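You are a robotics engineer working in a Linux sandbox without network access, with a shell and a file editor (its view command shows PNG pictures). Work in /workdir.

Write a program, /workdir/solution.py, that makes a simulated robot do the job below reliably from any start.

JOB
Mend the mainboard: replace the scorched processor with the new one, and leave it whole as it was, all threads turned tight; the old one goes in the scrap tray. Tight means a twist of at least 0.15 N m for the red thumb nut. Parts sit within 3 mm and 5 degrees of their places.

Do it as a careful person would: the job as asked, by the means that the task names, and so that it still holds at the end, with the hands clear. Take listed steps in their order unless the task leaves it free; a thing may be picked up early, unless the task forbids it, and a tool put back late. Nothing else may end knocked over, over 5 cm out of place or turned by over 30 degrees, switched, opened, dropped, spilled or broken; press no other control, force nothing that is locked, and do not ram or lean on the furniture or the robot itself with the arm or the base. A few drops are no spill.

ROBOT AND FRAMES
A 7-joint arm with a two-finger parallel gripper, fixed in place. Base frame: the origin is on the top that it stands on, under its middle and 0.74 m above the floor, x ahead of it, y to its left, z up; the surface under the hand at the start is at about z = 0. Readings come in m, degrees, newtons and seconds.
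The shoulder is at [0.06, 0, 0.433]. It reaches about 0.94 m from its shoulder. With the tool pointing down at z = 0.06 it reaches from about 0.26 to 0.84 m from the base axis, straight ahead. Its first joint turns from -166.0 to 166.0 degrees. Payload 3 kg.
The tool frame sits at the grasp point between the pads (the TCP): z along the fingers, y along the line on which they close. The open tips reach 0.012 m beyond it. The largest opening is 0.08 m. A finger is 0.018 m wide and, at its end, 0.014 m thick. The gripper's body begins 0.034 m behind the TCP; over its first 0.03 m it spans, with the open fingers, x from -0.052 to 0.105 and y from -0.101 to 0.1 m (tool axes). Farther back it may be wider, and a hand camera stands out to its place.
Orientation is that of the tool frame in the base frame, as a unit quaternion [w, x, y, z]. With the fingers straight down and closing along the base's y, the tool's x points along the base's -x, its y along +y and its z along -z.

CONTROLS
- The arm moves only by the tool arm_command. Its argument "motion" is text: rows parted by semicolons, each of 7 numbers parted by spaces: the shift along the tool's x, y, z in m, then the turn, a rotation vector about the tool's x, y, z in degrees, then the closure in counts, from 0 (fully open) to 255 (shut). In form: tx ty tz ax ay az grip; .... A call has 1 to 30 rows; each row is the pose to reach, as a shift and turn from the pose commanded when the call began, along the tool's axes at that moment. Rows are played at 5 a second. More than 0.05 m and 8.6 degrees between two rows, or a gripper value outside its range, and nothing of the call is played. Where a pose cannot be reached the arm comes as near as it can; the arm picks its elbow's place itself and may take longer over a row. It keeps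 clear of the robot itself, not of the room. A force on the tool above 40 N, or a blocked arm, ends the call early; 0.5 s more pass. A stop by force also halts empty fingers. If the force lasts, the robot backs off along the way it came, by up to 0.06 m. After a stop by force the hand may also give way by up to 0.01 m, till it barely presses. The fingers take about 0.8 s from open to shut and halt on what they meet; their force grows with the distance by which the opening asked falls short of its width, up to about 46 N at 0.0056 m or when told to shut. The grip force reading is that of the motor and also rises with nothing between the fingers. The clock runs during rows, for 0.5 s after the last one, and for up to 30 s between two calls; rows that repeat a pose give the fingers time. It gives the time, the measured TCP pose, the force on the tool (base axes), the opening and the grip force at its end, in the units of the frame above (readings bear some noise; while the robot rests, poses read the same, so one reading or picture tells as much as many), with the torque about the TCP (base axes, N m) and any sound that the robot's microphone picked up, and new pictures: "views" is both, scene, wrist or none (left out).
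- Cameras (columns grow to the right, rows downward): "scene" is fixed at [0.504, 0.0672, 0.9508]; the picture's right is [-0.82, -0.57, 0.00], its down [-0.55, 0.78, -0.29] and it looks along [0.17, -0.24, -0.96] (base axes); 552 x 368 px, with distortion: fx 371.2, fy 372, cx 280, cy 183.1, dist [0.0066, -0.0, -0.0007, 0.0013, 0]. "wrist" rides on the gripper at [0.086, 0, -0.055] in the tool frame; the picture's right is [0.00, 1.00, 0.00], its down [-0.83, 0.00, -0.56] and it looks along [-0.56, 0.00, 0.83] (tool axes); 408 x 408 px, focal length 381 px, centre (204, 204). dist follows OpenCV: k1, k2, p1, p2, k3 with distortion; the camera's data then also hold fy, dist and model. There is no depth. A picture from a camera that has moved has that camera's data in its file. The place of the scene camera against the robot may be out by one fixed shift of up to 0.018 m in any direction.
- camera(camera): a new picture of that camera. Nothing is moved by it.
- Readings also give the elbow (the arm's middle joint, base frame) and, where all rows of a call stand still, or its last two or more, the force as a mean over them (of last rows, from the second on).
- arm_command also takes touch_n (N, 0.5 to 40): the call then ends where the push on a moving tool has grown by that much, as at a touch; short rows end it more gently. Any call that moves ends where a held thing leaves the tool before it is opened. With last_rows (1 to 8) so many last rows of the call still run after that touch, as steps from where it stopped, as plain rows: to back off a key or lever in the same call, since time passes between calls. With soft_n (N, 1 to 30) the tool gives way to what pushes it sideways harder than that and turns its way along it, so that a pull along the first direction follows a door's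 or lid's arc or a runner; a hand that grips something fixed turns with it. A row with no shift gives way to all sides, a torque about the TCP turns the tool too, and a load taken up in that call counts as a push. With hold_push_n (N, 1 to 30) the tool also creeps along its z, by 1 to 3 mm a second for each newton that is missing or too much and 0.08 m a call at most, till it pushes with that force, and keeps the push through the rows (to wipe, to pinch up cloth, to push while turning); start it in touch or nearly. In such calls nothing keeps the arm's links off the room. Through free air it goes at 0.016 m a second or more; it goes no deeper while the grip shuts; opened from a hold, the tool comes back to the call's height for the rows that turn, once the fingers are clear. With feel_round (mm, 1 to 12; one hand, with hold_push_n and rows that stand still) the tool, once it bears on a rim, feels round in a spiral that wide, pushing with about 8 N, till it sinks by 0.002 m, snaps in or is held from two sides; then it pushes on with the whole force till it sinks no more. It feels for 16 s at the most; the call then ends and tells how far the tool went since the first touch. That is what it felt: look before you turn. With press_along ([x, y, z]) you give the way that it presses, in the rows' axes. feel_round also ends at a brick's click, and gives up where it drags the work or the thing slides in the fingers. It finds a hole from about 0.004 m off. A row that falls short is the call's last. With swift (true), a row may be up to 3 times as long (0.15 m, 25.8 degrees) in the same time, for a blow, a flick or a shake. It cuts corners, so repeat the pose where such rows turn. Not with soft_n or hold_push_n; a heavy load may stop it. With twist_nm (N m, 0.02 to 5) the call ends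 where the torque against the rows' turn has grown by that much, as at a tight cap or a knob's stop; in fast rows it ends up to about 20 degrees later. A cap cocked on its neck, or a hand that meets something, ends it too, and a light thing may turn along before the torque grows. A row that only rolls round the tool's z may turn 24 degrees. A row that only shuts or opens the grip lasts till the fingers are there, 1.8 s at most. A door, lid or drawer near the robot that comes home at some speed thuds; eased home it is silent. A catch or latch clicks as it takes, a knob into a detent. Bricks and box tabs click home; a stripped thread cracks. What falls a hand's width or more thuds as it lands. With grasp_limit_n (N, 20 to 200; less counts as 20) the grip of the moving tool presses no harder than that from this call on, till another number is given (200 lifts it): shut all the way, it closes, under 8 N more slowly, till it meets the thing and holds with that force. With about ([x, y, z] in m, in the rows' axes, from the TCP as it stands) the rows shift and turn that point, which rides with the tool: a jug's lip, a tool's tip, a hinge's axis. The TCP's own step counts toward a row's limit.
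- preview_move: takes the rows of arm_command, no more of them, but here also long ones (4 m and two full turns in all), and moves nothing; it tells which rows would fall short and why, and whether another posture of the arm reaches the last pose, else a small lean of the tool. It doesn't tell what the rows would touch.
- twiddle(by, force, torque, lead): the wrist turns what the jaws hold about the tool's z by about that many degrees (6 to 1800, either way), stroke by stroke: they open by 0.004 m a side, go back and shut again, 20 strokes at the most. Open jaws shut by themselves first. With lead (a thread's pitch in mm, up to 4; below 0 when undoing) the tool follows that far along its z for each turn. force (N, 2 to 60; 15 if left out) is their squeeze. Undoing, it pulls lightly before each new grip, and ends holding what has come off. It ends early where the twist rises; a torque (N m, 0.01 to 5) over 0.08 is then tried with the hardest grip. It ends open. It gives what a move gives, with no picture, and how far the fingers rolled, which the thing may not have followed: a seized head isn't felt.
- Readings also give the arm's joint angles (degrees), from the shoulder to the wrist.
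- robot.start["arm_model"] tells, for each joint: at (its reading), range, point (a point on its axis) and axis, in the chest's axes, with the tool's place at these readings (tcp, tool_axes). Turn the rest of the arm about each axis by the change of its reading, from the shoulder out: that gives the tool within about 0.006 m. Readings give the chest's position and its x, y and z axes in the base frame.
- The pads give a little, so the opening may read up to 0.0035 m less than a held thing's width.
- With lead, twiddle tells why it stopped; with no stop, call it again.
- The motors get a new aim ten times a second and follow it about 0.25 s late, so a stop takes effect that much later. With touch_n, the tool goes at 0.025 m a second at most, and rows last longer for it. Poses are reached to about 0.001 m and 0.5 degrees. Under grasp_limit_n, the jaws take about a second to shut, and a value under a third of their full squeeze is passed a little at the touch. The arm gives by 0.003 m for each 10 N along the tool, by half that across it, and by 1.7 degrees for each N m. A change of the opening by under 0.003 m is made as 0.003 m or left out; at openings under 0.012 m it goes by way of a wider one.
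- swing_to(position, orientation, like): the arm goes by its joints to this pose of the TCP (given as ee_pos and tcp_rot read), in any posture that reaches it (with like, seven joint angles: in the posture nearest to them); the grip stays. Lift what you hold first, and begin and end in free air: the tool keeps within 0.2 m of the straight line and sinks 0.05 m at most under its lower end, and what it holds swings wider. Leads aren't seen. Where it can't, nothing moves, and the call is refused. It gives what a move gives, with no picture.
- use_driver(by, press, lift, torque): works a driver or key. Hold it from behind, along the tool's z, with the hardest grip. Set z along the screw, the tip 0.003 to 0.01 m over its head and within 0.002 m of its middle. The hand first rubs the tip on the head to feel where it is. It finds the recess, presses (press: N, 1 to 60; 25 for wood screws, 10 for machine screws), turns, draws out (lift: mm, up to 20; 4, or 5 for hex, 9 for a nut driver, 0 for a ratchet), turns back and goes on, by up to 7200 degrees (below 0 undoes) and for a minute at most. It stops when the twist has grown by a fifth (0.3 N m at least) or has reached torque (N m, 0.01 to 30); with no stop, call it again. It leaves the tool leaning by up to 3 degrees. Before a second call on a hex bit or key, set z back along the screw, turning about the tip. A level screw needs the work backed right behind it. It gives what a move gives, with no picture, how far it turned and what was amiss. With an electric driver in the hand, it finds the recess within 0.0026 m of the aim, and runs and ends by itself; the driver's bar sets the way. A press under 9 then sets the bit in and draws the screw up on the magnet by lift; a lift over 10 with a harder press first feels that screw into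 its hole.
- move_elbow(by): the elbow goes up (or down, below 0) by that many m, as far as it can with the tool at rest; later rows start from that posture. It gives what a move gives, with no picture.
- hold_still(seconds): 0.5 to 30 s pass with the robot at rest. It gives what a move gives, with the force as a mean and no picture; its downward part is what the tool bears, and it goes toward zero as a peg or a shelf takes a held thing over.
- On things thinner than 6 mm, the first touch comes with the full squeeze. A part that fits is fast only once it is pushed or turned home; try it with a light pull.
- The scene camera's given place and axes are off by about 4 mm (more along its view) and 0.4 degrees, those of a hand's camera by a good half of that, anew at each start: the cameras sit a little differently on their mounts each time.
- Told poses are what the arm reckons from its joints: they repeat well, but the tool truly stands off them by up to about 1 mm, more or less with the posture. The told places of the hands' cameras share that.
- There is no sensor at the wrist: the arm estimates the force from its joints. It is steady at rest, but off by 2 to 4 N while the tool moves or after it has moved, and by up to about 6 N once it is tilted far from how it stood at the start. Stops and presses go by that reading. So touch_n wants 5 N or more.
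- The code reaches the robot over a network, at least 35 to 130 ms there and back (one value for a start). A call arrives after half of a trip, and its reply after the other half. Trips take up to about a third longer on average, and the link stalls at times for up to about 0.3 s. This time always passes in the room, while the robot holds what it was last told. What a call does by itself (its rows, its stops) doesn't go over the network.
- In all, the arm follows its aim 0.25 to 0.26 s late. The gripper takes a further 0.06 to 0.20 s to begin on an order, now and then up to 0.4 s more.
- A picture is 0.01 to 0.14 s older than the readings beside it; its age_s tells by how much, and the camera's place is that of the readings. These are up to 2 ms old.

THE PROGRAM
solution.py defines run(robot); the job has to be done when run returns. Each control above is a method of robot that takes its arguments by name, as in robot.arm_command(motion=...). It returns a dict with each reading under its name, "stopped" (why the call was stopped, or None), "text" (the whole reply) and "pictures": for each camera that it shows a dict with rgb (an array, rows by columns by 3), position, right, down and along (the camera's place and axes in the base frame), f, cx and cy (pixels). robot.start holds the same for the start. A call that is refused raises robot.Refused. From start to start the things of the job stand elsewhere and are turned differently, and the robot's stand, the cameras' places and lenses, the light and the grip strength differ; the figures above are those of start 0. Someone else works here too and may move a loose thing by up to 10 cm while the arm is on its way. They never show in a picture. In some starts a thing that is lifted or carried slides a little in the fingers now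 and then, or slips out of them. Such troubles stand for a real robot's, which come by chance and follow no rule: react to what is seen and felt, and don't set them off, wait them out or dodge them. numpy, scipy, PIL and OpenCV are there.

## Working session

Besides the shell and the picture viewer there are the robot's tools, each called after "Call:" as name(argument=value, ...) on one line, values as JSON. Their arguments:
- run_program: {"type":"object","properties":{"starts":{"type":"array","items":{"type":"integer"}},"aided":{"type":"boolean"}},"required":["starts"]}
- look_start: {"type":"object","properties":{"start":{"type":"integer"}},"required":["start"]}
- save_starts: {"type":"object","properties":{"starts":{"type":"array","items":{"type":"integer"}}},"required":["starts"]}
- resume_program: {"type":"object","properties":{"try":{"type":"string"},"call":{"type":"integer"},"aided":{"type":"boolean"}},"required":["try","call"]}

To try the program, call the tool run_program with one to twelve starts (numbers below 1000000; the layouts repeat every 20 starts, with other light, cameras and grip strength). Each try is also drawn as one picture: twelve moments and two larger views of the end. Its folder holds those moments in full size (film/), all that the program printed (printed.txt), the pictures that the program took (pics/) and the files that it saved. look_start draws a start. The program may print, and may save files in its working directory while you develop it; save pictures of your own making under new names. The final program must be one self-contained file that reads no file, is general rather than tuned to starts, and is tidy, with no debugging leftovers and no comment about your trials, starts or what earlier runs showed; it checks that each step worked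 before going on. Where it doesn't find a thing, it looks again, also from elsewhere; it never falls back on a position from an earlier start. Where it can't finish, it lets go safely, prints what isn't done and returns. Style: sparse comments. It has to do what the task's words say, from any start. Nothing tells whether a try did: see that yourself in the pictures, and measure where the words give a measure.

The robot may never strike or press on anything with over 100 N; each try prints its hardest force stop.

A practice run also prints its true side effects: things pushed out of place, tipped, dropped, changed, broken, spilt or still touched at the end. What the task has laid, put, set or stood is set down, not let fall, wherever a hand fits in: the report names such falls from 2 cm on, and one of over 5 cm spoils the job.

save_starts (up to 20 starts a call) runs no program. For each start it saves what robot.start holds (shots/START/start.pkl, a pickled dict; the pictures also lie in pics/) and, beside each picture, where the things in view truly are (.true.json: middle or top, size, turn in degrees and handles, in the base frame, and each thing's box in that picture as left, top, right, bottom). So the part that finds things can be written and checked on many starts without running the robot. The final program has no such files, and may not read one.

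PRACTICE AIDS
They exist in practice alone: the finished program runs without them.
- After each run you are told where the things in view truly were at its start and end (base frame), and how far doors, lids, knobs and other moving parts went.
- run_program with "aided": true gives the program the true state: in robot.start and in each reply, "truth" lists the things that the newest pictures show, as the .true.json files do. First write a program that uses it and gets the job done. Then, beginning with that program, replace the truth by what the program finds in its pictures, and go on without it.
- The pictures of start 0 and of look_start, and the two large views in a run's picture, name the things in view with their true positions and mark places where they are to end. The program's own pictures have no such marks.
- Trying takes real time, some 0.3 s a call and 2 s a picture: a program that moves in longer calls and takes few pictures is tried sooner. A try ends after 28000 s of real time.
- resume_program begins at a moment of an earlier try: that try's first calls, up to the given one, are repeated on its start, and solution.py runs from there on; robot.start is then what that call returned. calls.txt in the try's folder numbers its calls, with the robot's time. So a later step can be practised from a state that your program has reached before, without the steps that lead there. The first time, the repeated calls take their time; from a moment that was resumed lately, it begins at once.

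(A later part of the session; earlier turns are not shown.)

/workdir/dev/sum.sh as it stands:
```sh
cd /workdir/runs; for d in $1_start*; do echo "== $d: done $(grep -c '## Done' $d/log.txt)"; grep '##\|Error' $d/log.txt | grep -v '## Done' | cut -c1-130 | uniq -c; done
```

Call:
run_program(starts=[60,61,62,64,65,66,69,70,71,74,77,79], aided=true)

```text
start 60: the program ran to its end; ended at 374 s after 98 calls; force stops 0; side effects: none; picture: runs/017_start60/film.png
truly, at the start (base frame, m): processor middle [0.725, -0.085, 0.018], turned 180.0 degrees; finned cooler middle [0.63, -0.253, 0.04], turned -180.0 degrees; red thumb nut middle [0.68, -0.253, 0.051], turned -180.0 degrees; red thumb nut middle [0.58, -0.253, 0.051], turned -180.0 degrees; scrap tray top [0.527, -0.094, 0.004], turned -158.0 degrees; dimmer cover middle [0.297, -0.345, 0.041], turned 180.0 degrees; cartridge fuse middle [0.37, -0.163, 0.011], turned -180.0 degrees; orange relay middle [0.235, -0.227, 0.014], turned 180.0 degrees; ring choke middle [0.3, -0.175, 0.007], turned -180.0 degrees; fuse rest middle [0.37, -0.14, 0.005], turned 180.0 degrees; cartridge fuse middle [0.37, -0.119, 0.011], turned -180.0 degrees; triac module middle [0.235, -0.175, 0.017], turned 180.0 degrees; mainboard middle [0.63, -0.245, 0.02], turned -180.0 degrees; leaflet middle [0.66, -0.539, 0.133], turned 180.0 degrees; ring choke middle [0.3, -0.115, 0.007], turned -180.0 degrees; scrap tray middle [0.527, -0.094, 0.011], turned -158.0 degrees
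truly, at the end (base frame, m): processor middle [0.725, -0.085, 0.018], turned 180.0 degrees; finned cooler middle [0.63, -0.253, 0.04], turned -180.0 degrees; red thumb nut middle [0.68, -0.253, 0.051], turned 180.0 degrees; red thumb nut middle [0.624, -0.097, 0.019], turned 158.0 degrees; scorched processor middle [0.63, -0.253, 0.024], turned 180.0 degrees; scrap tray top [0.527, -0.094, 0.004], turned -158.0 degrees; scrap tray middle [0.527, -0.094, 0.011], turned -158.0 degrees; chip stand middle [0.725, -0.085, 0.008], turned 180.0 degrees; cartridge fuse middle [0.37, -0.119, 0.011], turned -180.0 degrees; fuse rest middle [0.37, -0.14, 0.005], turned 180.0 degrees; cartridge fuse middle [0.37, -0.163, 0.011], turned -180.0 degrees; mainboard middle [0.63, -0.245, 0.02], turned 180.0 degrees; white triac carton middle [0.835, -0.12, 0.009], turned -90.0 degrees
truly, parts that move: blue mailer right inner wall turns from 90 (shut) to 0 (open) degrees: 0 at the start, 0 to 0 on the way, 0 at the end; blue mailer right wall top turns from 90 (shut) to 0 (open) degrees: 0 at the start, 0 to 0 on the way, 0 at the end; blue mailer right outer wall turns from 90 (shut) to 0 (open) degrees: -0 at the start, -0 to -0 on the way, -0 at the end

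start 61: the program crashed; ended at 559 s after 179 calls; force stops 0; side effects: none; picture: runs/017_start61/film.png
truly, at the start (base frame, m): processor middle [0.675, -0.085, 0.018], turned 180.0 degrees; finned cooler middle [0.58, -0.253, 0.04], turned -180.0 degrees; red thumb nut middle [0.63, -0.253, 0.051], turned -180.0 degrees; red thumb nut middle [0.53, -0.253, 0.051], turned -180.0 degrees; scrap tray top [0.496, -0.099, 0.004], turned -93.0 degrees; dimmer cover middle [0.247, -0.345, 0.041], turned 180.0 degrees; leaflet middle [0.015, -0.539, 0.133], turned 180.0 degrees; cross screwdriver middle [0.015, -0.4, 0.015], turned -180.0 degrees; orange relay middle [0.185, -0.227, 0.014], turned 180.0 degrees; screw rack middle [0.015, -0.347, 0.006], turned 180.0 degrees; leaflet middle [0.61, -0.539, 0.133], turned 180.0 degrees
truly, at the end (base frame, m): processor middle [0.675, -0.085, 0.018], turned 180.0 degrees; finned cooler middle [0.58, -0.253, 0.04], turned -180.0 degrees; red thumb nut middle [0.629, -0.253, 0.051], turned 180.0 degrees; red thumb nut middle [0.562, -0.389, 0.019], turned 131.0 degrees; scrap tray top [0.496, -0.099, 0.004], turned -93.0 degrees; leaflet middle [0.61, -0.539, 0.133], turned 180.0 degrees; mainboard middle [0.579, -0.245, 0.02], turned 180.0 degrees; orange fuse carton middle [0.785, -0.25, 0.009], turned -90.0 degrees; dimmer cover middle [0.247, -0.345, 0.041], turned 180.0 degrees; scrap tray middle [0.496, -0.099, 0.011], turned -93.0 degrees; cartridge fuse middle [0.32, -0.163, 0.011], turned -180.0 degrees; chip stand middle [0.675, -0.085, 0.008], turned 180.0 degrees
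truly, parts that move: blue mailer right inner wall turns from 90 (shut) to 0 (open) degrees: 0 at the start, 0 to 0 on the way, 0 at the end; blue mailer right lid wing turns from 90 (shut) to 0 (open) degrees: 0 at the start, 0 to 0 on the way, 0 at the end
































































































































































































































































































































































































































































































































































































































Traceback (most recent call last):
  File "solution.py", line 1547, in run
    _json.dump(spy.views, open('views.json', 'w')); _json.dump(_STATES, open('states.json', 'w'))
                                                    ~~~~~~~~~~^^^^^^^^^^^^^^^^^^^^^^^^^^^^^^^^^^^
TypeError: Object of type bool is not JSON serializable

start 62: the program crashed; ended at 1158 s after 410 calls; force stops 0; side effects: none; picture: runs/017_start62/film.png
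truly, at the start (base frame, m): processor middle [0.725, -0.085, 0.018], turned 180.0 degrees; finned cooler middle [0.63, -0.253, 0.04], turned -180.0 degrees; red thumb nut middle [0.68, -0.253, 0.051], turned -180.0 degrees; red thumb nut middle [0.58, -0.253, 0.051], turned -180.0 degrees; scrap tray top [0.545, -0.093, 0.004], turned 95.0 degrees; dimmer cover middle [0.297, -0.345, 0.041], turned 180.0 degrees; orange relay middle [0.235, -0.227, 0.014], turned 180.0 degrees; ring choke middle [0.3, -0.175, 0.007], turned -180.0 degrees; cartridge fuse middle [0.37, -0.163, 0.011], turned -180.0 degrees; triac module middle [0.235, -0.175, 0.017], turned 180.0 degrees; fuse rest middle [0.37, -0.14, 0.005], turned 180.0 degrees; cartridge fuse middle [0.37, -0.119, 0.011], turned -180.0 degrees; ring choke middle [0.3, -0.115, 0.007], turned -180.0 degrees; triac module middle [0.235, -0.115, 0.017], turned 180.0 degrees; screw rack middle [0.065, -0.347, 0.006], turned 180.0 degrees; leaflet middle [0.065, -0.539, 0.133], turned 180.0 degrees
truly, at the end (base frame, m): finned cooler middle [0.63, -0.252, 0.04], turned 180.0 degrees; red thumb nut middle [0.706, -0.35, 0.019], turned 14.0 degrees; red thumb nut middle [0.65, -0.376, 0.019], turned 144.0 degrees; scorched processor middle [0.544, -0.09, 0.007], turned -175.0 degrees; scrap tray top [0.544, -0.09, 0.004], turned 96.0 degrees; mainboard middle [0.629, -0.243, 0.02], turned 180.0 degrees; scrap tray middle [0.544, -0.09, 0.011], turned 96.0 degrees; chip stand middle [0.725, -0.089, 0.008], turned -179.0 degrees; orange fuse carton middle [0.835, -0.25, 0.009], turned -90.0 degrees; leaflet middle [0.66, -0.539, 0.133], turned 180.0 degrees; white triac carton middle [0.835, -0.12, 0.009],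 turned -90.0 degrees; cartridge fuse middle [0.37, -0.163, 0.011], turned -180.0 degrees; fuse rest middle [0.37, -0.14, 0.005], turned 180.0 degrees; cartridge fuse middle [0.37, -0.119, 0.011], turned -180.0 degrees; blue mailer right inner wall middle [0.929, -0.159, 0.002], turned to 0.0 degrees (shut 90.0, open 0.0); dimmer cover middle [0.297, -0.345, 0.041], turned 180.0 degrees
truly, parts that move: blue mailer right inner wall turns from 90 (shut) to 0 (open) degrees: 0 at the start, 0 to 0 on the way, 0 at the end; blue mailer right lid wing turns from 90 (shut) to 0 (open) degrees: 0 at the start, 0 to 0 on the way, 0 at the end; blue mailer right wall top turns from 90 (shut) to 0 (open) degrees: 0 at the start, 0 to 0 on the way, 0 at the end; blue mailer right back ear turns from 90 (shut) to 0 (open) degrees: 0 at the start, 0 to 0 on the way, 0 at the end; blue mailer right outer wall turns from 90 (shut) to 0 (open) degrees: -0 at the start, -0 to -0 on the way, -0 at the end; blue mailer right front ear turns from 90 (shut) to 0 (open) degrees: -0 at the start, -0 to -0 on the way, -0 at the end
































































































































































































































































































































































































































































































































































































































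Traceback (most recent call last):
  File "solution.py", line 1547, in run
    _json.dump(spy.views, open('views.json', 'w')); _json.dump(_STATES, open('states.json', 'w'))
                                                    ~~~~~~~~~~^^^^^^^^^^^^^^^^^^^^^^^^^^^^^^^^^^^
TypeError: Object of type bool is not JSON serializable

start 64: the program crashed; ended at 1252 s after 479 calls; force stops 1, the hardest at 40 N; side effects: none; picture: runs/017_start64/film.png
truly, at the start (base frame, m): processor middle [0.675, -0.085, 0.018], turned 180.0 degrees; finned cooler middle [0.58, -0.253, 0.04], turned -180.0 degrees; red thumb nut middle [0.63, -0.253, 0.051], turned -180.0 degrees; red thumb nut middle [0.53, -0.253, 0.051], turned -180.0 degrees; scrap tray top [0.51, -0.09, 0.004], turned 78.0 degrees; scrap tray middle [0.51, -0.09, 0.011], turned 78.0 degrees; mainboard middle [0.58, -0.245, 0.02], turned -180.0 degrees; chip stand middle [0.675, -0.085, 0.008], turned 180.0 degrees; cartridge fuse middle [0.32, -0.163, 0.011], turned -180.0 degrees; cartridge fuse middle [0.32, -0.119, 0.011], turned -180.0 degrees; fuse rest middle [0.32, -0.14, 0.005], turned 180.0 degrees; white triac carton middle [0.785, -0.12, 0.009], turned -90.0 degrees; orange fuse carton middle [0.785, -0.25, 0.009], turned -90.0 degrees; ring choke middle [0.25, -0.175, 0.007], turned -180.0 degrees; dimmer cover middle [0.247, -0.345, 0.041], turned 180.0 degrees; blue mailer right inner wall middle [0.879, -0.159, 0.002], turned to 0.0 degrees (shut 90.0, open 0.0)
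truly, at the end (base frame, m): processor middle [0.462, -0.207, 0.003], turned -30.0 degrees; finned cooler middle [0.487, -0.354, 0.014], turned 91.0 degrees; red thumb nut middle [0.706, -0.234, 0.019], turned 166.0 degrees; red thumb nut middle [0.601, -0.129, 0.019], turned 175.0 degrees; scorched processor middle [0.512, -0.09, 0.007], turned 78.0 degrees; scrap tray top [0.511, -0.089, 0.004], turned 78.0 degrees; mainboard middle [0.579, -0.244, 0.02], turned 180.0 degrees; scrap tray middle [0.511, -0.089, 0.011], turned 78.0 degrees; cartridge fuse middle [0.32, -0.163, 0.011], turned -180.0 degrees; cartridge fuse middle [0.32, -0.119, 0.011], turned -180.0 degrees; fuse rest middle [0.32, -0.14, 0.005], turned 180.0 degrees; ring choke middle [0.25, -0.175, 0.007], turned -180.0 degrees; dimmer cover middle [0.247, -0.345, 0.041], turned 180.0 degrees; chip stand middle [0.675, -0.085, 0.008], turned 180.0 degrees; ring choke middle [0.25, -0.115, 0.007], turned -180.0 degrees; triac module middle [0.185, -0.175, 0.017], turned 180.0 degrees
truly, parts that move: blue mailer right inner wall turns from 90 (shut) to 0 (open) degrees: 0 at the start, 0 to 0 on the way, 0 at the end; blue mailer right wall top turns from 90 (shut) to 0 (open) degrees: 0 at the start, 0 to 0 on the way, 0 at the end; blue mailer right back ear turns from 90 (shut) to 0 (open) degrees: 0 at the start, 0 to 0 on the way, 0 at the end; blue mailer right outer wall turns from 90 (shut) to 0 (open) degrees: -0 at the start, -0 to -0 on the way, -0 at the end; blue mailer right lid wing turns from 90 (shut) to 0 (open) degrees: 0 at the start, 0 to 0 on the way, 0 at the end; blue mailer right front ear turns from 90 (shut) to 0 (open) degrees: -0 at the start, -0 to -0 on the way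, -0 at the end
































































































































































































































































































































































































































































































































































































































Traceback (most recent call last):
  File "solution.py", line 1547, in run
    _json.dump(spy.views, open('views.json', 'w')); _json.dump(_STATES, open('states.json', 'w'))
                                                    ~~~~~~~~~~^^^^^^^^^^^^^^^^^^^^^^^^^^^^^^^^^^^
TypeError: Object of type bool is not JSON serializable

start 65: the program ran to its end; ended at 764 s after 187 calls; force stops 0; side effects: none; picture: runs/017_start65/film.png
truly, at the start (base frame, m): processor middle [0.725, -0.085, 0.018], turned 180.0 degrees; finned cooler middle [0.63, -0.253, 0.04], turned -180.0 degrees; red thumb nut middle [0.68, -0.253, 0.051], turned -180.0 degrees; red thumb nut middle [0.58, -0.253, 0.051], turned -180.0 degrees; scorched processor middle [0.63, -0.253, 0.024], turned 180.0 degrees; scrap tray top [0.578, -0.079, 0.004], turned -179.0 degrees; dimmer cover middle [0.297, -0.345, 0.041], turned 180.0 degrees; orange relay middle [0.235, -0.227, 0.014], turned 180.0 degrees; leaflet middle [0.065, -0.539, 0.133], turned 180.0 degrees; ring choke middle [0.3, -0.175, 0.007], turned -180.0 degrees; cartridge fuse middle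 [0.37, -0.163, 0.011], turned -180.0 degrees; fuse rest middle [0.37, -0.14, 0.005], turned 180.0 degrees; cartridge fuse middle [0.37, -0.119, 0.011], turned -180.0 degrees
truly, at the end (base frame, m): processor middle [0.725, -0.085, 0.018], turned 180.0 degrees; finned cooler middle [0.514, -0.199, 0.014], turned -111.0 degrees; red thumb nut middle [0.729, -0.304, 0.019], turned 134.0 degrees; red thumb nut middle [0.634, -0.377, 0.019], turned -66.0 degrees; scorched processor middle [0.63, -0.253, 0.024], turned 180.0 degrees; scrap tray top [0.578, -0.079, 0.004], turned -179.0 degrees; mainboard middle [0.63, -0.245, 0.02], turned 180.0 degrees; scrap tray middle [0.578, -0.079, 0.011], turned -179.0 degrees; cartridge fuse middle [0.37, -0.163, 0.011], turned -180.0 degrees; cartridge fuse middle [0.37, -0.119, 0.011], turned -180.0 degrees; fuse rest middle [0.37, -0.14, 0.005], turned 180.0 degrees; dimmer cover middle [0.297, -0.345, 0.041], turned 180.0 degrees; chip stand middle [0.725, -0.085, 0.008], turned 180.0 degrees; leaflet middle [0.66, -0.539, 0.133], turned 180.0 degrees; orange fuse carton middle [0.835, -0.25, 0.009], turned -90.0 degrees; white triac carton middle [0.835, -0.12, 0.009], turned -90.0 degrees
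truly, parts that move: blue mailer right inner wall turns from 90 (shut) to 0 (open) degrees: 0 at the start, 0 to 0 on the way, 0 at the end; blue mailer right wall top turns from 90 (shut) to 0 (open) degrees: 0 at the start, 0 to 0 on the way, 0 at the end; blue mailer right back ear turns from 90 (shut) to 0 (open) degrees: 0 at the start, 0 to 0 on the way, 0 at the end; blue mailer right outer wall turns from 90 (shut) to 0 (open) degrees: -0 at the start, -0 to -0 on the way, -0 at the end; blue mailer right lid wing turns from 90 (shut) to 0 (open) degrees: 0 at the start, 0 to 0 on the way, 0 at the end; blue mailer right front ear turns from 90 (shut) to 0 (open) degrees: -0 at the start, -0 to -0 on the way, -0 at the end

start 66: the program ran to its end; ended at 724 s after 175 calls; force stops 0; side effects: none; picture: runs/017_start66/film.png
truly, at the start (base frame, m): processor middle [0.625, -0.085, 0.018], turned 180.0 degrees; finned cooler middle [0.53, -0.253, 0.04], turned -180.0 degrees; red thumb nut middle [0.58, -0.253, 0.051], turned -180.0 degrees; red thumb nut middle [0.48, -0.253, 0.051], turned -180.0 degrees; scrap tray top [0.518, -0.076, 0.004], turned -14.0 degrees; dimmer cover middle [0.197, -0.345, 0.041], turned 180.0 degrees; mainboard middle [0.53, -0.245, 0.02], turned -180.0 degrees; cartridge fuse middle [0.27, -0.163, 0.011], turned -180.0 degrees; fuse rest middle [0.27, -0.14, 0.005], turned 180.0 degrees; cartridge fuse middle [0.27, -0.119, 0.011], turned -180.0 degrees; ring choke middle [0.2, -0.175, 0.007], turned -180.0 degrees; leaflet middle [0.56, -0.539, 0.133], turned 180.0 degrees; orange relay middle [0.135, -0.227, 0.014], turned 180.0 degrees; ring choke middle [0.2, -0.115, 0.007], turned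 -180.0 degrees; scrap tray middle [0.518, -0.076, 0.011], turned -14.0 degrees; triac module middle [0.135, -0.175, 0.017], turned 180.0 degrees
truly, at the end (base frame, m): processor middle [0.625, -0.085, 0.018], turned 180.0 degrees; finned cooler middle [0.53, -0.253, 0.04], turned -180.0 degrees; red thumb nut middle [0.65, -0.22, 0.019], turned 6.0 degrees; red thumb nut middle [0.476, -0.358, 0.019], turned 147.0 degrees; scrap tray top [0.518, -0.076, 0.004], turned -14.0 degrees; chip stand middle [0.625, -0.085, 0.008], turned 180.0 degrees; scrap tray middle [0.518, -0.076, 0.011], turned -14.0 degrees; white triac carton middle [0.735, -0.12, 0.009], turned -90.0 degrees; mainboard middle [0.53, -0.245, 0.02], turned -180.0 degrees; orange fuse carton middle [0.735, -0.25, 0.009], turned -90.0 degrees; blue mailer right inner wall middle [0.829, -0.159, 0.002], turned to 0.0 degrees (shut 90.0, open 0.0); blue mailer right wall top middle [0.862, -0.159, 0.002], turned to 0.0 degrees (shut 90.0, open 0.0); blue mailer right front ear middle [0.905, -0.073, 0.002], turned to -0.0 degrees (shut 90.0, open 0.0); blue mailer right outer wall middle [0.896, -0.159, 0.002], turned to -0.0 degrees (shut 90.0, open 0.0)
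truly, parts that move: blue mailer right inner wall turns from 90 (shut) to 0 (open) degrees: 0 at the start, 0 to 0 on the way, 0 at the end; blue mailer right lid wing turns from 90 (shut) to 0 (open) degrees: 0 at the start, 0 to 0 on the way, 0 at the end; blue mailer right back ear turns from 90 (shut) to 0 (open) degrees: 0 at the start, 0 to 0 on the way, 0 at the end; blue mailer right wall top turns from 90 (shut) to 0 (open) degrees: 0 at the start, 0 to 0 on the way, 0 at the end; blue mailer right outer wall turns from 90 (shut) to 0 (open) degrees: -0 at the start, -0 to -0 on the way, -0 at the end; blue mailer right front ear turns from 90 (shut) to 0 (open) degrees: -0 at the start, -0 to -0 on the way, -0 at the end

start 69: the program crashed; ended at 1883 s after 336 calls; force stops 10, the hardest at 56 N; side effects: none; picture: runs/017_start69/film.png
truly, at the start (base frame, m): processor middle [0.725, -0.085, 0.018], turned 180.0 degrees; finned cooler middle [0.63, -0.253, 0.04], turned -180.0 degrees; red thumb nut middle [0.68, -0.253, 0.051], turned -180.0 degrees; red thumb nut middle [0.58, -0.253, 0.051], turned -180.0 degrees; scrap tray top [0.567, -0.075, 0.004], turned -126.0 degrees; scrap tray middle [0.567, -0.075, 0.011], turned -126.0 degrees; chip stand middle [0.725, -0.085, 0.008], turned 180.0 degrees; cartridge fuse middle [0.37, -0.119, 0.011], turned -180.0 degrees; fuse rest middle [0.37, -0.14, 0.005], turned 180.0 degrees; cartridge fuse middle [0.37, -0.163, 0.011], turned -180.0 degrees; ring choke middle [0.3, -0.115, 0.007], turned -180.0 degrees
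truly, at the end (base frame, m): processor middle [0.725, -0.085, 0.018], turned 180.0 degrees; finned cooler middle [0.503, -0.352, 0.014], turned 122.0 degrees; red thumb nut middle [0.591, -0.377, 0.019], turned 40.0 degrees; red thumb nut middle [0.655, -0.378, 0.019], turned 151.0 degrees; scorched processor middle [0.63, -0.253, 0.024], turned 180.0 degrees; scrap tray top [0.567, -0.075, 0.004], turned -126.0 degrees; leaflet middle [0.662, -0.554, 0.133], turned -180.0 degrees; mainboard middle [0.63, -0.245, 0.02], turned 180.0 degrees; dimmer cover middle [0.297, -0.345, 0.041], turned 180.0 degrees
truly, parts that move: blue mailer right inner wall turns from 90 (shut) to 0 (open) degrees: 0 at the start, 0 to 0 on the way, 0 at the end; blue mailer right wall top turns from 90 (shut) to 0 (open) degrees: 0 at the start, 0 to 0 on the way, 0 at the end; blue mailer right lid wing turns from 90 (shut) to 0 (open) degrees: 0 at the start, 0 to 0 on the way, 0 at the end; blue mailer right outer wall turns from 90 (shut) to 0 (open) degrees: -0 at the start, -0 to -0 on the way, -0 at the end; blue mailer right back ear turns from 90 (shut) to 0 (open) degrees: 0 at the start, 0 to 0 on the way, 0 at the end; blue mailer right front ear turns from 90 (shut) to 0 (open) degrees: -0 at the start, -0 to -0 on the way, -0 at the end
































































































































































































































































































































































































































































































































































































































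Traceback (most recent call last):
  File "solution.py", line 1547, in run
    _json.dump(spy.views, open('views.json', 'w')); _json.dump(_STATES, open('states.json', 'w'))
                                                    ~~~~~~~~~~^^^^^^^^^^^^^^^^^^^^^^^^^^^^^^^^^^^
TypeError: Object of type bool is not JSON serializable

start 70: the program crashed; ended at 953 s after 305 calls; force stops 0; side effects: none; picture: runs/017_start70/film.png
truly, at the start (base frame, m): processor middle [0.575, -0.085, 0.018], turned 180.0 degrees; finned cooler middle [0.48, -0.253, 0.04], turned -180.0 degrees; red thumb nut middle [0.53, -0.253, 0.051], turned -180.0 degrees; red thumb nut middle [0.43, -0.253, 0.051], turned -180.0 degrees; scrap tray top [0.416, -0.091, 0.004], turned -125.0 degrees; scrap tray middle [0.416, -0.091, 0.011], turned -125.0 degrees; mainboard middle [0.48, -0.245, 0.02], turned -180.0 degrees; chip stand middle [0.575, -0.085, 0.008], turned 180.0 degrees; cartridge fuse middle [0.22, -0.163, 0.011], turned -180.0 degrees; cartridge fuse middle [0.22, -0.119, 0.011], turned -180.0 degrees; fuse rest middle [0.22, -0.14, 0.005], turned 180.0 degrees; white triac carton middle [0.685, -0.12, 0.009], turned -90.0 degrees; ring choke middle [0.15, -0.175, 0.007], turned -180.0 degrees; orange fuse carton middle [0.685, -0.25, 0.009], turned -90.0 degrees; ring choke middle [0.15, -0.115, 0.007], turned -180.0 degrees; dimmer cover middle [0.147, -0.345, 0.041], turned 180.0 degrees
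truly, at the end (base frame, m): processor middle [0.575, -0.085, 0.018], turned 180.0 degrees; finned cooler middle [0.609, -0.225, 0.014], turned -135.0 degrees; red thumb nut middle [0.504, -0.129, 0.019], turned 169.0 degrees; red thumb nut middle [0.411, -0.355, 0.019], turned -128.0 degrees; scorched processor middle [0.416, -0.09, 0.007], turned -125.0 degrees; scrap tray top [0.416, -0.091, 0.004], turned -125.0 degrees; chip stand middle [0.575, -0.085, 0.008], turned 180.0 degrees; scrap tray middle [0.416, -0.091, 0.011], turned -125.0 degrees; white triac carton middle [0.685, -0.12, 0.009], turned -90.0 degrees; mainboard middle [0.48, -0.245, 0.02], turned -180.0 degrees
truly, parts that move: blue mailer right inner wall turns from 90 (shut) to 0 (open) degrees: 0 at the start, 0 to 0 on the way, 0 at the end; blue mailer right lid wing turns from 90 (shut) to 0 (open) degrees: 0 at the start, 0 to 0 on the way, 0 at the end; blue mailer right wall top turns from 90 (shut) to 0 (open) degrees: 0 at the start, 0 to 0 on the way, 0 at the end; blue mailer right back ear turns from 90 (shut) to 0 (open) degrees: 0 at the start, 0 to 0 on the way, 0 at the end; blue mailer right outer wall turns from 90 (shut) to 0 (open) degrees: -0 at the start, -0 to -0 on the way, -0 at the end; blue mailer right front ear turns from 90 (shut) to 0 (open) degrees: -0 at the start, -0 to -0 on the way, -0 at the end
































































































































































































































































































































































































































































































































































































































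Traceback (most recent call last):
  File "solution.py", line 1547, in run
    _json.dump(spy.views, open('views.json', 'w')); _json.dump(_STATES, open('states.json', 'w'))
                                                    ~~~~~~~~~~^^^^^^^^^^^^^^^^^^^^^^^^^^^^^^^^^^^
TypeError: Object of type bool is not JSON serializable

start 71: the program crashed; ended at 1027 s after 326 calls; force stops 0; side effects: none; picture: runs/017_start71/film.png
truly, at the start (base frame, m): processor middle [0.725, -0.185, 0.018], turned 180.0 degrees; finned cooler middle [0.63, -0.353, 0.04], turned -180.0 degrees; red thumb nut middle [0.68, -0.353, 0.051], turned -180.0 degrees; red thumb nut middle [0.58, -0.353, 0.051], turned -180.0 degrees; scrap tray top [0.523, -0.178, 0.004], turned 167.0 degrees; scrap tray middle [0.523, -0.178, 0.011], turned 167.0 degrees; chip stand middle [0.725, -0.185, 0.008], turned 180.0 degrees; cartridge fuse middle [0.37, -0.219, 0.011], turned -180.0 degrees; fuse rest middle [0.37, -0.24, 0.005], turned 180.0 degrees; cartridge fuse middle [0.37, -0.263, 0.011], turned -180.0 degrees; ring choke middle [0.3, -0.215, 0.007], turned 180.0 degrees; white triac carton middle [0.835, -0.22, 0.009], turned -90.0 degrees; mainboard middle [0.63, -0.345, 0.02], turned 180.0 degrees; ring choke middle [0.3, -0.275, 0.007], turned 180.0 degrees
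truly, at the end (base frame, m): processor middle [0.725, -0.185, 0.018], turned 180.0 degrees; finned cooler middle [0.625, -0.207, 0.014], turned -75.0 degrees; red thumb nut middle [0.735, -0.257, 0.019], turned -61.0 degrees; red thumb nut middle [0.591, -0.475, 0.019], turned -64.0 degrees; scorched processor middle [0.583, -0.24, 0.003], turned -164.0 degrees; scrap tray top [0.517, -0.176, 0.004], turned 162.0 degrees; scrap tray middle [0.517, -0.176, 0.011], turned 162.0 degrees; chip stand middle [0.725, -0.185, 0.008], turned 180.0 degrees; cartridge fuse middle [0.37, -0.219, 0.011], turned -180.0 degrees; fuse rest middle [0.37, -0.24, 0.005], turned 180.0 degrees; cartridge fuse middle [0.37, -0.263, 0.011], turned -180.0 degrees; mainboard middle [0.63, -0.344, 0.02], turned 180.0 degrees; ring choke middle [0.3, -0.215, 0.007], turned 180.0 degrees; white triac carton middle [0.835, -0.22, 0.009], turned -90.0 degrees
truly, parts that move: blue mailer right inner wall turns from 90 (shut) to 0 (open) degrees: 0 at the start, 0 to 0 on the way, 0 at the end; blue mailer right wall top turns from 90 (shut) to 0 (open) degrees: 0 at the start, 0 to 0 on the way, 0 at the end; blue mailer right back ear turns from 90 (shut) to 0 (open) degrees: 0 at the start, 0 to 0 on the way, 0 at the end; blue mailer right outer wall turns from 90 (shut) to 0 (open) degrees: -0 at the start, -0 to -0 on the way, -0 at the end; blue mailer right front ear turns from 90 (shut) to 0 (open) degrees: -0 at the start, -0 to -0 on the way, -0 at the end; blue mailer right lid wing turns from 90 (shut) to 0 (open) degrees: 0 at the start, 0 to 0 on the way, 0 at the end
































































































































































































































































































































































































































































































































































































































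Traceback (most recent call last):
  File "solution.py", line 1547, in run
    _json.dump(spy.views, open('views.json', 'w')); _json.dump(_STATES, open('states.json', 'w'))
                                                    ~~~~~~~~~~^^^^^^^^^^^^^^^^^^^^^^^^^^^^^^^^^^^
TypeError: Object of type bool is not JSON serializable

start 74: the program crashed; ended at 553 s after 154 calls; force stops 0; side effects: none; picture: runs/017_start74/film.png
truly, at the start (base frame, m): processor middle [0.625, -0.085, 0.018], turned 180.0 degrees; finned cooler middle [0.53, -0.253, 0.04], turned -180.0 degrees; red thumb nut middle [0.58, -0.253, 0.051], turned -180.0 degrees; red thumb nut middle [0.48, -0.253, 0.051], turned -180.0 degrees; scrap tray top [0.371, -0.26, 0.004], turned -21.0 degrees; scrap tray middle [0.371, -0.26, 0.011], turned -21.0 degrees; mainboard middle [0.53, -0.245, 0.02], turned -180.0 degrees; leaflet middle [0.56, -0.539, 0.133], turned 180.0 degrees; dimmer cover middle [0.197, -0.345, 0.041], turned 180.0 degrees; cartridge fuse middle [0.27, -0.163, 0.011], turned -180.0 degrees; fuse rest middle [0.27, -0.14, 0.005], turned 180.0 degrees; cartridge fuse middle [0.27, -0.119, 0.011], turned -180.0 degrees; ring choke middle [0.2, -0.175, 0.007], turned -180.0 degrees; orange fuse carton middle [0.735, -0.25, 0.009], turned -90.0 degrees; orange relay middle [0.135, -0.227, 0.014], turned 180.0 degrees; chip stand middle [0.625, -0.085, 0.008], turned 180.0 degrees
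truly, at the end (base frame, m): processor middle [0.611, -0.084, 0.011], turned -179.0 degrees; finned cooler middle [0.53, -0.253, 0.04], turned -180.0 degrees; red thumb nut middle [0.58, -0.253, 0.051], turned 180.0 degrees; red thumb nut middle [0.519, -0.125, 0.019], turned -78.0 degrees; scorched processor middle [0.53, -0.253, 0.024], turned 180.0 degrees; scrap tray top [0.371, -0.26, 0.004], turned -21.0 degrees; chip stand middle [0.637, -0.083, 0.008], turned -179.0 degrees; cartridge fuse middle [0.27, -0.119, 0.011], turned -180.0 degrees; fuse rest middle [0.27, -0.14, 0.005], turned 180.0 degrees; cartridge fuse middle [0.27, -0.163, 0.011], turned -180.0 degrees; mainboard middle [0.53, -0.245, 0.02], turned 180.0 degrees; white triac carton middle [0.735, -0.12, 0.009], turned -90.0 degrees; scrap tray middle [0.371, -0.26, 0.011], turned -21.0 degrees; ring choke middle [0.2, -0.115, 0.007], turned -180.0 degrees
truly, parts that move: blue mailer right inner wall turns from 90 (shut) to 0 (open) degrees: 0 at the start, 0 to 0 on the way, 0 at the end; blue mailer right wall top turns from 90 (shut) to 0 (open) degrees: 0 at the start, 0 to 0 on the way, 0 at the end; blue mailer right front ear turns from 90 (shut) to 0 (open) degrees: -0 at the start, -0 to -0 on the way, -0 at the end; blue mailer right outer wall turns from 90 (shut) to 0 (open) degrees: -0 at the start, -0 to -0 on the way, -0 at the end; blue mailer right back ear turns from 90 (shut) to 0 (open) degrees: 0 at the start, 0 to 0 on the way, 0 at the end
































































































































































































































































































































































































































































































































































































































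Traceback (most recent call last):
  File "solution.py", line 1547, in run
    _json.dump(spy.views, open('views.json', 'w')); _json.dump(_STATES, open('states.json', 'w'))
                                                    ~~~~~~~~~~^^^^^^^^^^^^^^^^^^^^^^^^^^^^^^^^^^^
TypeError: Object of type bool is not JSON serializable

start 77: the program crashed; ended at 1205 s after 410 calls; force stops 0; side effects: none; picture: runs/017_start77/film.png
truly, at the start (base frame, m): processor middle [0.725, -0.135, 0.018], turned 180.0 degrees; finned cooler middle [0.63, -0.303, 0.04], turned -180.0 degrees; red thumb nut middle [0.68, -0.303, 0.051], turned -180.0 degrees; red thumb nut middle [0.58, -0.303, 0.051], turned -180.0 degrees; scrap tray top [0.591, -0.126, 0.004], turned 121.0 degrees
truly, at the end (base frame, m): finned cooler middle [0.63, -0.302, 0.04], turned -179.0 degrees; red thumb nut middle [0.665, -0.426, 0.019], turned 143.0 degrees; red thumb nut middle [0.59, -0.426, 0.019], turned 42.0 degrees; scorched processor middle [0.592, -0.127, 0.007], turned -59.0 degrees; scrap tray top [0.591, -0.126, 0.004], turned 121.0 degrees; mainboard middle [0.63, -0.294, 0.02], turned -180.0 degrees; scrap tray middle [0.591, -0.126, 0.011], turned 121.0 degrees; chip stand middle [0.725, -0.135, 0.008], turned 180.0 degrees; orange fuse carton middle [0.835, -0.3, 0.009], turned -90.0 degrees; leaflet middle [0.66, -0.589, 0.133], turned 180.0 degrees; white triac carton middle [0.835, -0.17, 0.009], turned -90.0 degrees; fuse rest middle [0.37, -0.19, 0.005], turned 180.0 degrees; cartridge fuse middle [0.37, -0.169, 0.011], turned -180.0 degrees; blue mailer right inner wall middle [0.929, -0.209, 0.002], turned to 0.0 degrees (shut 90.0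, open 0.0); dimmer cover middle [0.297, -0.395, 0.041], turned 180.0 degrees; blue mailer right wall top middle [0.962, -0.209, 0.002], turned to 0.0 degrees (shut 90.0, open 0.0)
truly, parts that move: blue mailer right inner wall turns from 90 (shut) to 0 (open) degrees: 0 at the start, 0 to 0 on the way, 0 at the end; blue mailer right wall top turns from 90 (shut) to 0 (open) degrees: 0 at the start, 0 to 0 on the way, 0 at the end; blue mailer right back ear turns from 90 (shut) to 0 (open) degrees: 0 at the start, 0 to 0 on the way, 0 at the end; blue mailer right lid wing turns from 90 (shut) to 0 (open) degrees: 0 at the start, 0 to 0 on the way, 0 at the end; blue mailer right front ear turns from 90 (shut) to 0 (open) degrees: -0 at the start, -0 to -0 on the way, -0 at the end; blue mailer right outer wall turns from 90 (shut) to 0 (open) degrees: -0 at the start, -0 to -0 on the way, -0 at the end
































































































































































































































































































































































































































































































































































































































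Traceback (most recent call last):
  File "solution.py", line 1547, in run
    _json.dump(spy.views, open('views.json', 'w')); _json.dump(_STATES, open('states.json', 'w'))
                                                    ~~~~~~~~~~^^^^^^^^^^^^^^^^^^^^^^^^^^^^^^^^^^^
TypeError: Object of type bool is not JSON serializable

start 79: the program ran to its end; ended at 718 s after 177 calls; force stops 0; side effects: none; picture: runs/017_start79/film.png
truly, at the start (base frame, m): processor middle [0.775, -0.185, 0.018], turned 180.0 degrees; finned cooler middle [0.68, -0.353, 0.04], turned -180.0 degrees; red thumb nut middle [0.73, -0.353, 0.051], turned -180.0 degrees; red thumb nut middle [0.63, -0.353, 0.051], turned -180.0 degrees; scrap tray top [0.599, -0.201, 0.004], turned 176.0 degrees; cartridge fuse middle [0.42, -0.219, 0.011], turned -180.0 degrees; scrap tray middle [0.599, -0.201, 0.011], turned 176.0 degrees; fuse rest middle [0.42, -0.24, 0.005], turned 180.0 degrees; cartridge fuse middle [0.42, -0.263, 0.011], turned -180.0 degrees; ring choke middle [0.35, -0.215, 0.007], turned -180.0 degrees; ring choke middle [0.35, -0.275, 0.007], turned -180.0 degrees; triac module middle [0.285, -0.275, 0.017], turned 180.0 degrees
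truly, at the end (base frame, m): processor middle [0.775, -0.185, 0.018], turned 180.0 degrees; finned cooler middle [0.68, -0.233, 0.014], turned -156.0 degrees; red thumb nut middle [0.65, -0.447, 0.019], turned -120.0 degrees; red thumb nut middle [0.629, -0.477, 0.019], turned -107.0 degrees; scorched processor middle [0.68, -0.352, 0.024], turned -180.0 degrees; scrap tray top [0.597, -0.199, 0.004], turned 177.0 degrees; scrap tray middle [0.597, -0.199, 0.011], turned 177.0 degrees; mainboard middle [0.68, -0.344, 0.02], turned -180.0 degrees; chip stand middle [0.775, -0.185, 0.008], turned 180.0 degrees; white triac carton middle [0.885, -0.22, 0.009], turned -90.0 degrees; orange fuse carton middle [0.885, -0.35, 0.009], turned -90.0 degrees; blue mailer right inner wall middle [0.979, -0.259, 0.002], turned to 0.0 degrees (shut 90.0, open 0.0); blue mailer right wall top middle [1.012, -0.259, 0.002], turned to 0.0 degrees (shut 90.0, open 0.0); leaflet middle [0.71, -0.639, 0.133], turned 180.0 degrees; blue mailer right outer wall middle [1.046, -0.259, 0.002], turned to -0.0 degrees (shut 90.0, open 0.0); dimmer cover middle [0.347, -0.445, 0.041], turned 180.0 degrees
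truly, parts that move: blue mailer right inner wall turns from 90 (shut) to 0 (open) degrees: 0 at the start, 0 to 0 on the way, 0 at the end; blue mailer right wall top turns from 90 (shut) to 0 (open) degrees: 0 at the start, 0 to 0 on the way, 0 at the end; blue mailer right back ear turns from 90 (shut) to 0 (open) degrees: 0 at the start, 0 to 0 on the way, 0 at the end; blue mailer right outer wall turns from 90 (shut) to 0 (open) degrees: -0 at the start, -0 to -0 on the way, -0 at the end
```

```bash
cd /workdir; ls; ls src dev; wc -l src/*; sh dev/sum.sh 017
```

```text
dev
pics
runs
shots
solution.py
src
src_v1
src_v2
src_v3
start0
summ.py
dev:
S.py
S3.py
V.py
after.sh
base.py
build.sh
crop.py
data.py
drops.py
e30.py
e31.py
e32.py
e33.py
e34.py
e35.py
e36.py
ed.py
fitboard.py
fitparts.py
last.sh
lg.sh
mont.py
pv.py
sum.sh
t1.py
t10.py
t11.py
t12.py
t13.py
t14.py
t15.py
t16.py
t17.py
t18.py
t2.py
t20.py
t21.py
t22.py
t23.py
t24.py
t25.py
t26.py
t27.py
t3.py
t4.py
t5.py
t6.py
t7.py
t8.py
t9.py
v_core.py
v_models.py
vis.py
x1.py
x2.py
x_drop.py

src:
a_geometry.py
b_pictures.py
c_edges.py
d_models.py
e_fitting.py
f_ground.py
g_arm.py
h_bench.py
i_job.py
z_dev.py
  136 src/a_geometry.py
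   85 src/b_pictures.py
   91 src/c_edges.py
   54 src/d_models.py
  197 src/e_fitting.py
   92 src/f_ground.py
  143 src/g_arm.py
  278 src/h_bench.py
  384 src/i_job.py
   87 src/z_dev.py
 1547 total
== 017_start60: done 1
      1 ## Mishap: FORCED DROP first nut
      1 ## Stopped: the first nut is nowhere to be seen. Not done: take off the first nut; take off the second nut; lift off the cooler; p
== 017_start61: done 1
      1 ## Mishap: FORCED DROP first nut
      1 ## Mishap: the hand met something beside the first nut
      1 ## Mishap: FORCED DROP first nut
      1 ## Stopped: the first nut is nowhere to be seen. Not done: take off the first nut; take off the second nut; lift off the cooler; p
== 017_start62: done 7
      2 ## Mishap: FORCED DROP first nut
      2 ## Mishap: FORCED DROP second nut
      2 ## Mishap: FORCED DROP scorched processor
      1 ## Mishap: FORCED DROP new processor
      2 ## Mishap: the hand met something beside the new processor
      1 ## Mishap: FORCED DROP new processor
      3 ## Mishap: FORCED DROP cooler
== 017_start64: done 5
      2 ## Mishap: FORCED DROP first nut
      2 ## Mishap: FORCED DROP second nut
      1 ## Mishap: FORCED DROP cooler
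      2 ## Mishap: FORCED DROP scorched processor
      2 ## Mishap: FORCED DROP new processor
     10 ## Mishap: the new processor needs a new grip
      1 ## Stopped: it went wrong too often. Not done: seat the new processor; put the cooler back
== 017_start65: done 3
      2 ## Mishap: FORCED DROP second nut
      1 ## Mishap: FORCED DROP cooler
      2 ## Mishap: the hand met something beside the cooler
      2 ## Mishap: FORCED DROP cooler
      1 ## Stopped: there is no room on the bench for the cooler. Not done: lift off the cooler; put the scorched processor in the scrap t
== 017_start66: done 2
      2 ## Mishap: FORCED DROP first nut
      1 ## Mishap: FORCED DROP second nut
      1 ## Stopped: the second nut is nowhere to be seen. Not done: take off the second nut; lift off the cooler; put the scorched process
== 017_start69: done 3
      2 ## Mishap: FORCED DROP first nut
      1 ## Mishap: FORCED DROP second nut
      2 ## Mishap: FORCED DROP cooler
      1 ## Mishap: stopped in row 9: the force on the tool passed its limit at 40 N (the readings are from after the stop); the commanded 
      1 ## Mishap: stopped in row 14: the force on the tool passed its limit at 40 N (the readings are from after the stop); the commanded
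      1 ## Mishap: stopped in row 12: the force on the tool passed its limit at 40 N (the readings are from after the stop); the commanded
      1 ## Mishap: stopped in row 15: the force on the tool passed its limit at 40 N (the readings are from after the stop); the commanded
      1 ## Mishap: stopped in row 9: the force on the tool passed its limit at 56 N (the readings are from after the stop); the commanded 
      1 ## Mishap: stopped in row 11: the force on the tool passed its limit at 44 N (the readings are from after the stop); the commanded
      1 ## Mishap: stopped in row 10: the force on the tool passed its limit at 48 N (the readings are from after the stop); the commanded
      1 ## Mishap: stopped in row 13: the force on the tool passed its limit at 40 N (the readings are from after the stop); the commanded
      1 ## Mishap: stopped in row 11: the force on the tool passed its limit at 41 N (the readings are from after the stop); the commanded
      1 ## Mishap: stopped in row 11: the force on the tool passed its limit at 40 N (the readings are from after the stop); the commanded
      1 ## Stopped: it went wrong too often. Not done: lift off the cooler; put the scorched processor in the scrap tray; seat the new pro
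== 017_start70: done 4
      2 ## Mishap: FORCED DROP first nut
      2 ## Mishap: FORCED DROP second nut
      1 ## Mishap: FORCED DROP cooler
      1 ## Mishap: FORCED DROP scorched processor
      1 ## Stopped: the scorched processor is nowhere to be seen. Not done: put the scorched processor in the scrap tray; seat the new pro
== 017_start71: done 4
      2 ## Mishap: FORCED DROP first nut
      1 ## Mishap: the hand met something beside the first nut
      1 ## Mishap: FORCED DROP second nut
      2 ## Mishap: FORCED DROP scorched processor
      1 ## Stopped: the scorched processor is nowhere to be seen. Not done: put the scorched processor in the scrap tray; seat the new pro
== 017_start74: done 1
      1 ## Mishap: FORCED DROP first nut
      1 ## Mishap: the hand met something beside the first nut
      1 ## Mishap: FORCED DROP first nut
      1 ## Stopped: the first nut is nowhere to be seen. Not done: take off the first nut; take off the second nut; lift off the cooler; p
== 017_start77: done 7
      2 ## Mishap: FORCED DROP first nut
      2 ## Mishap: FORCED DROP second nut
      2 ## Mishap: the hand met something beside the second nut
      1 ## Mishap: the fingers did not get the second nut
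      2 ## Mishap: a pose was out of reach
      2 ## Mishap: the hand met something beside the second nut
      1 ## Mishap: a pose was out of reach
      1 ## Mishap: the fingers did not get the second nut
      1 ## Mishap: FORCED DROP scorched processor
      3 ## Mishap: FORCED DROP cooler
== 017_start79: done 3
      2 ## Mishap: FORCED DROP first nut
      3 ## Mishap: FORCED DROP cooler
      1 ## Stopped: there is no room on the bench for the cooler. Not done: lift off the cooler; put the scorched processor in the scrap t
```

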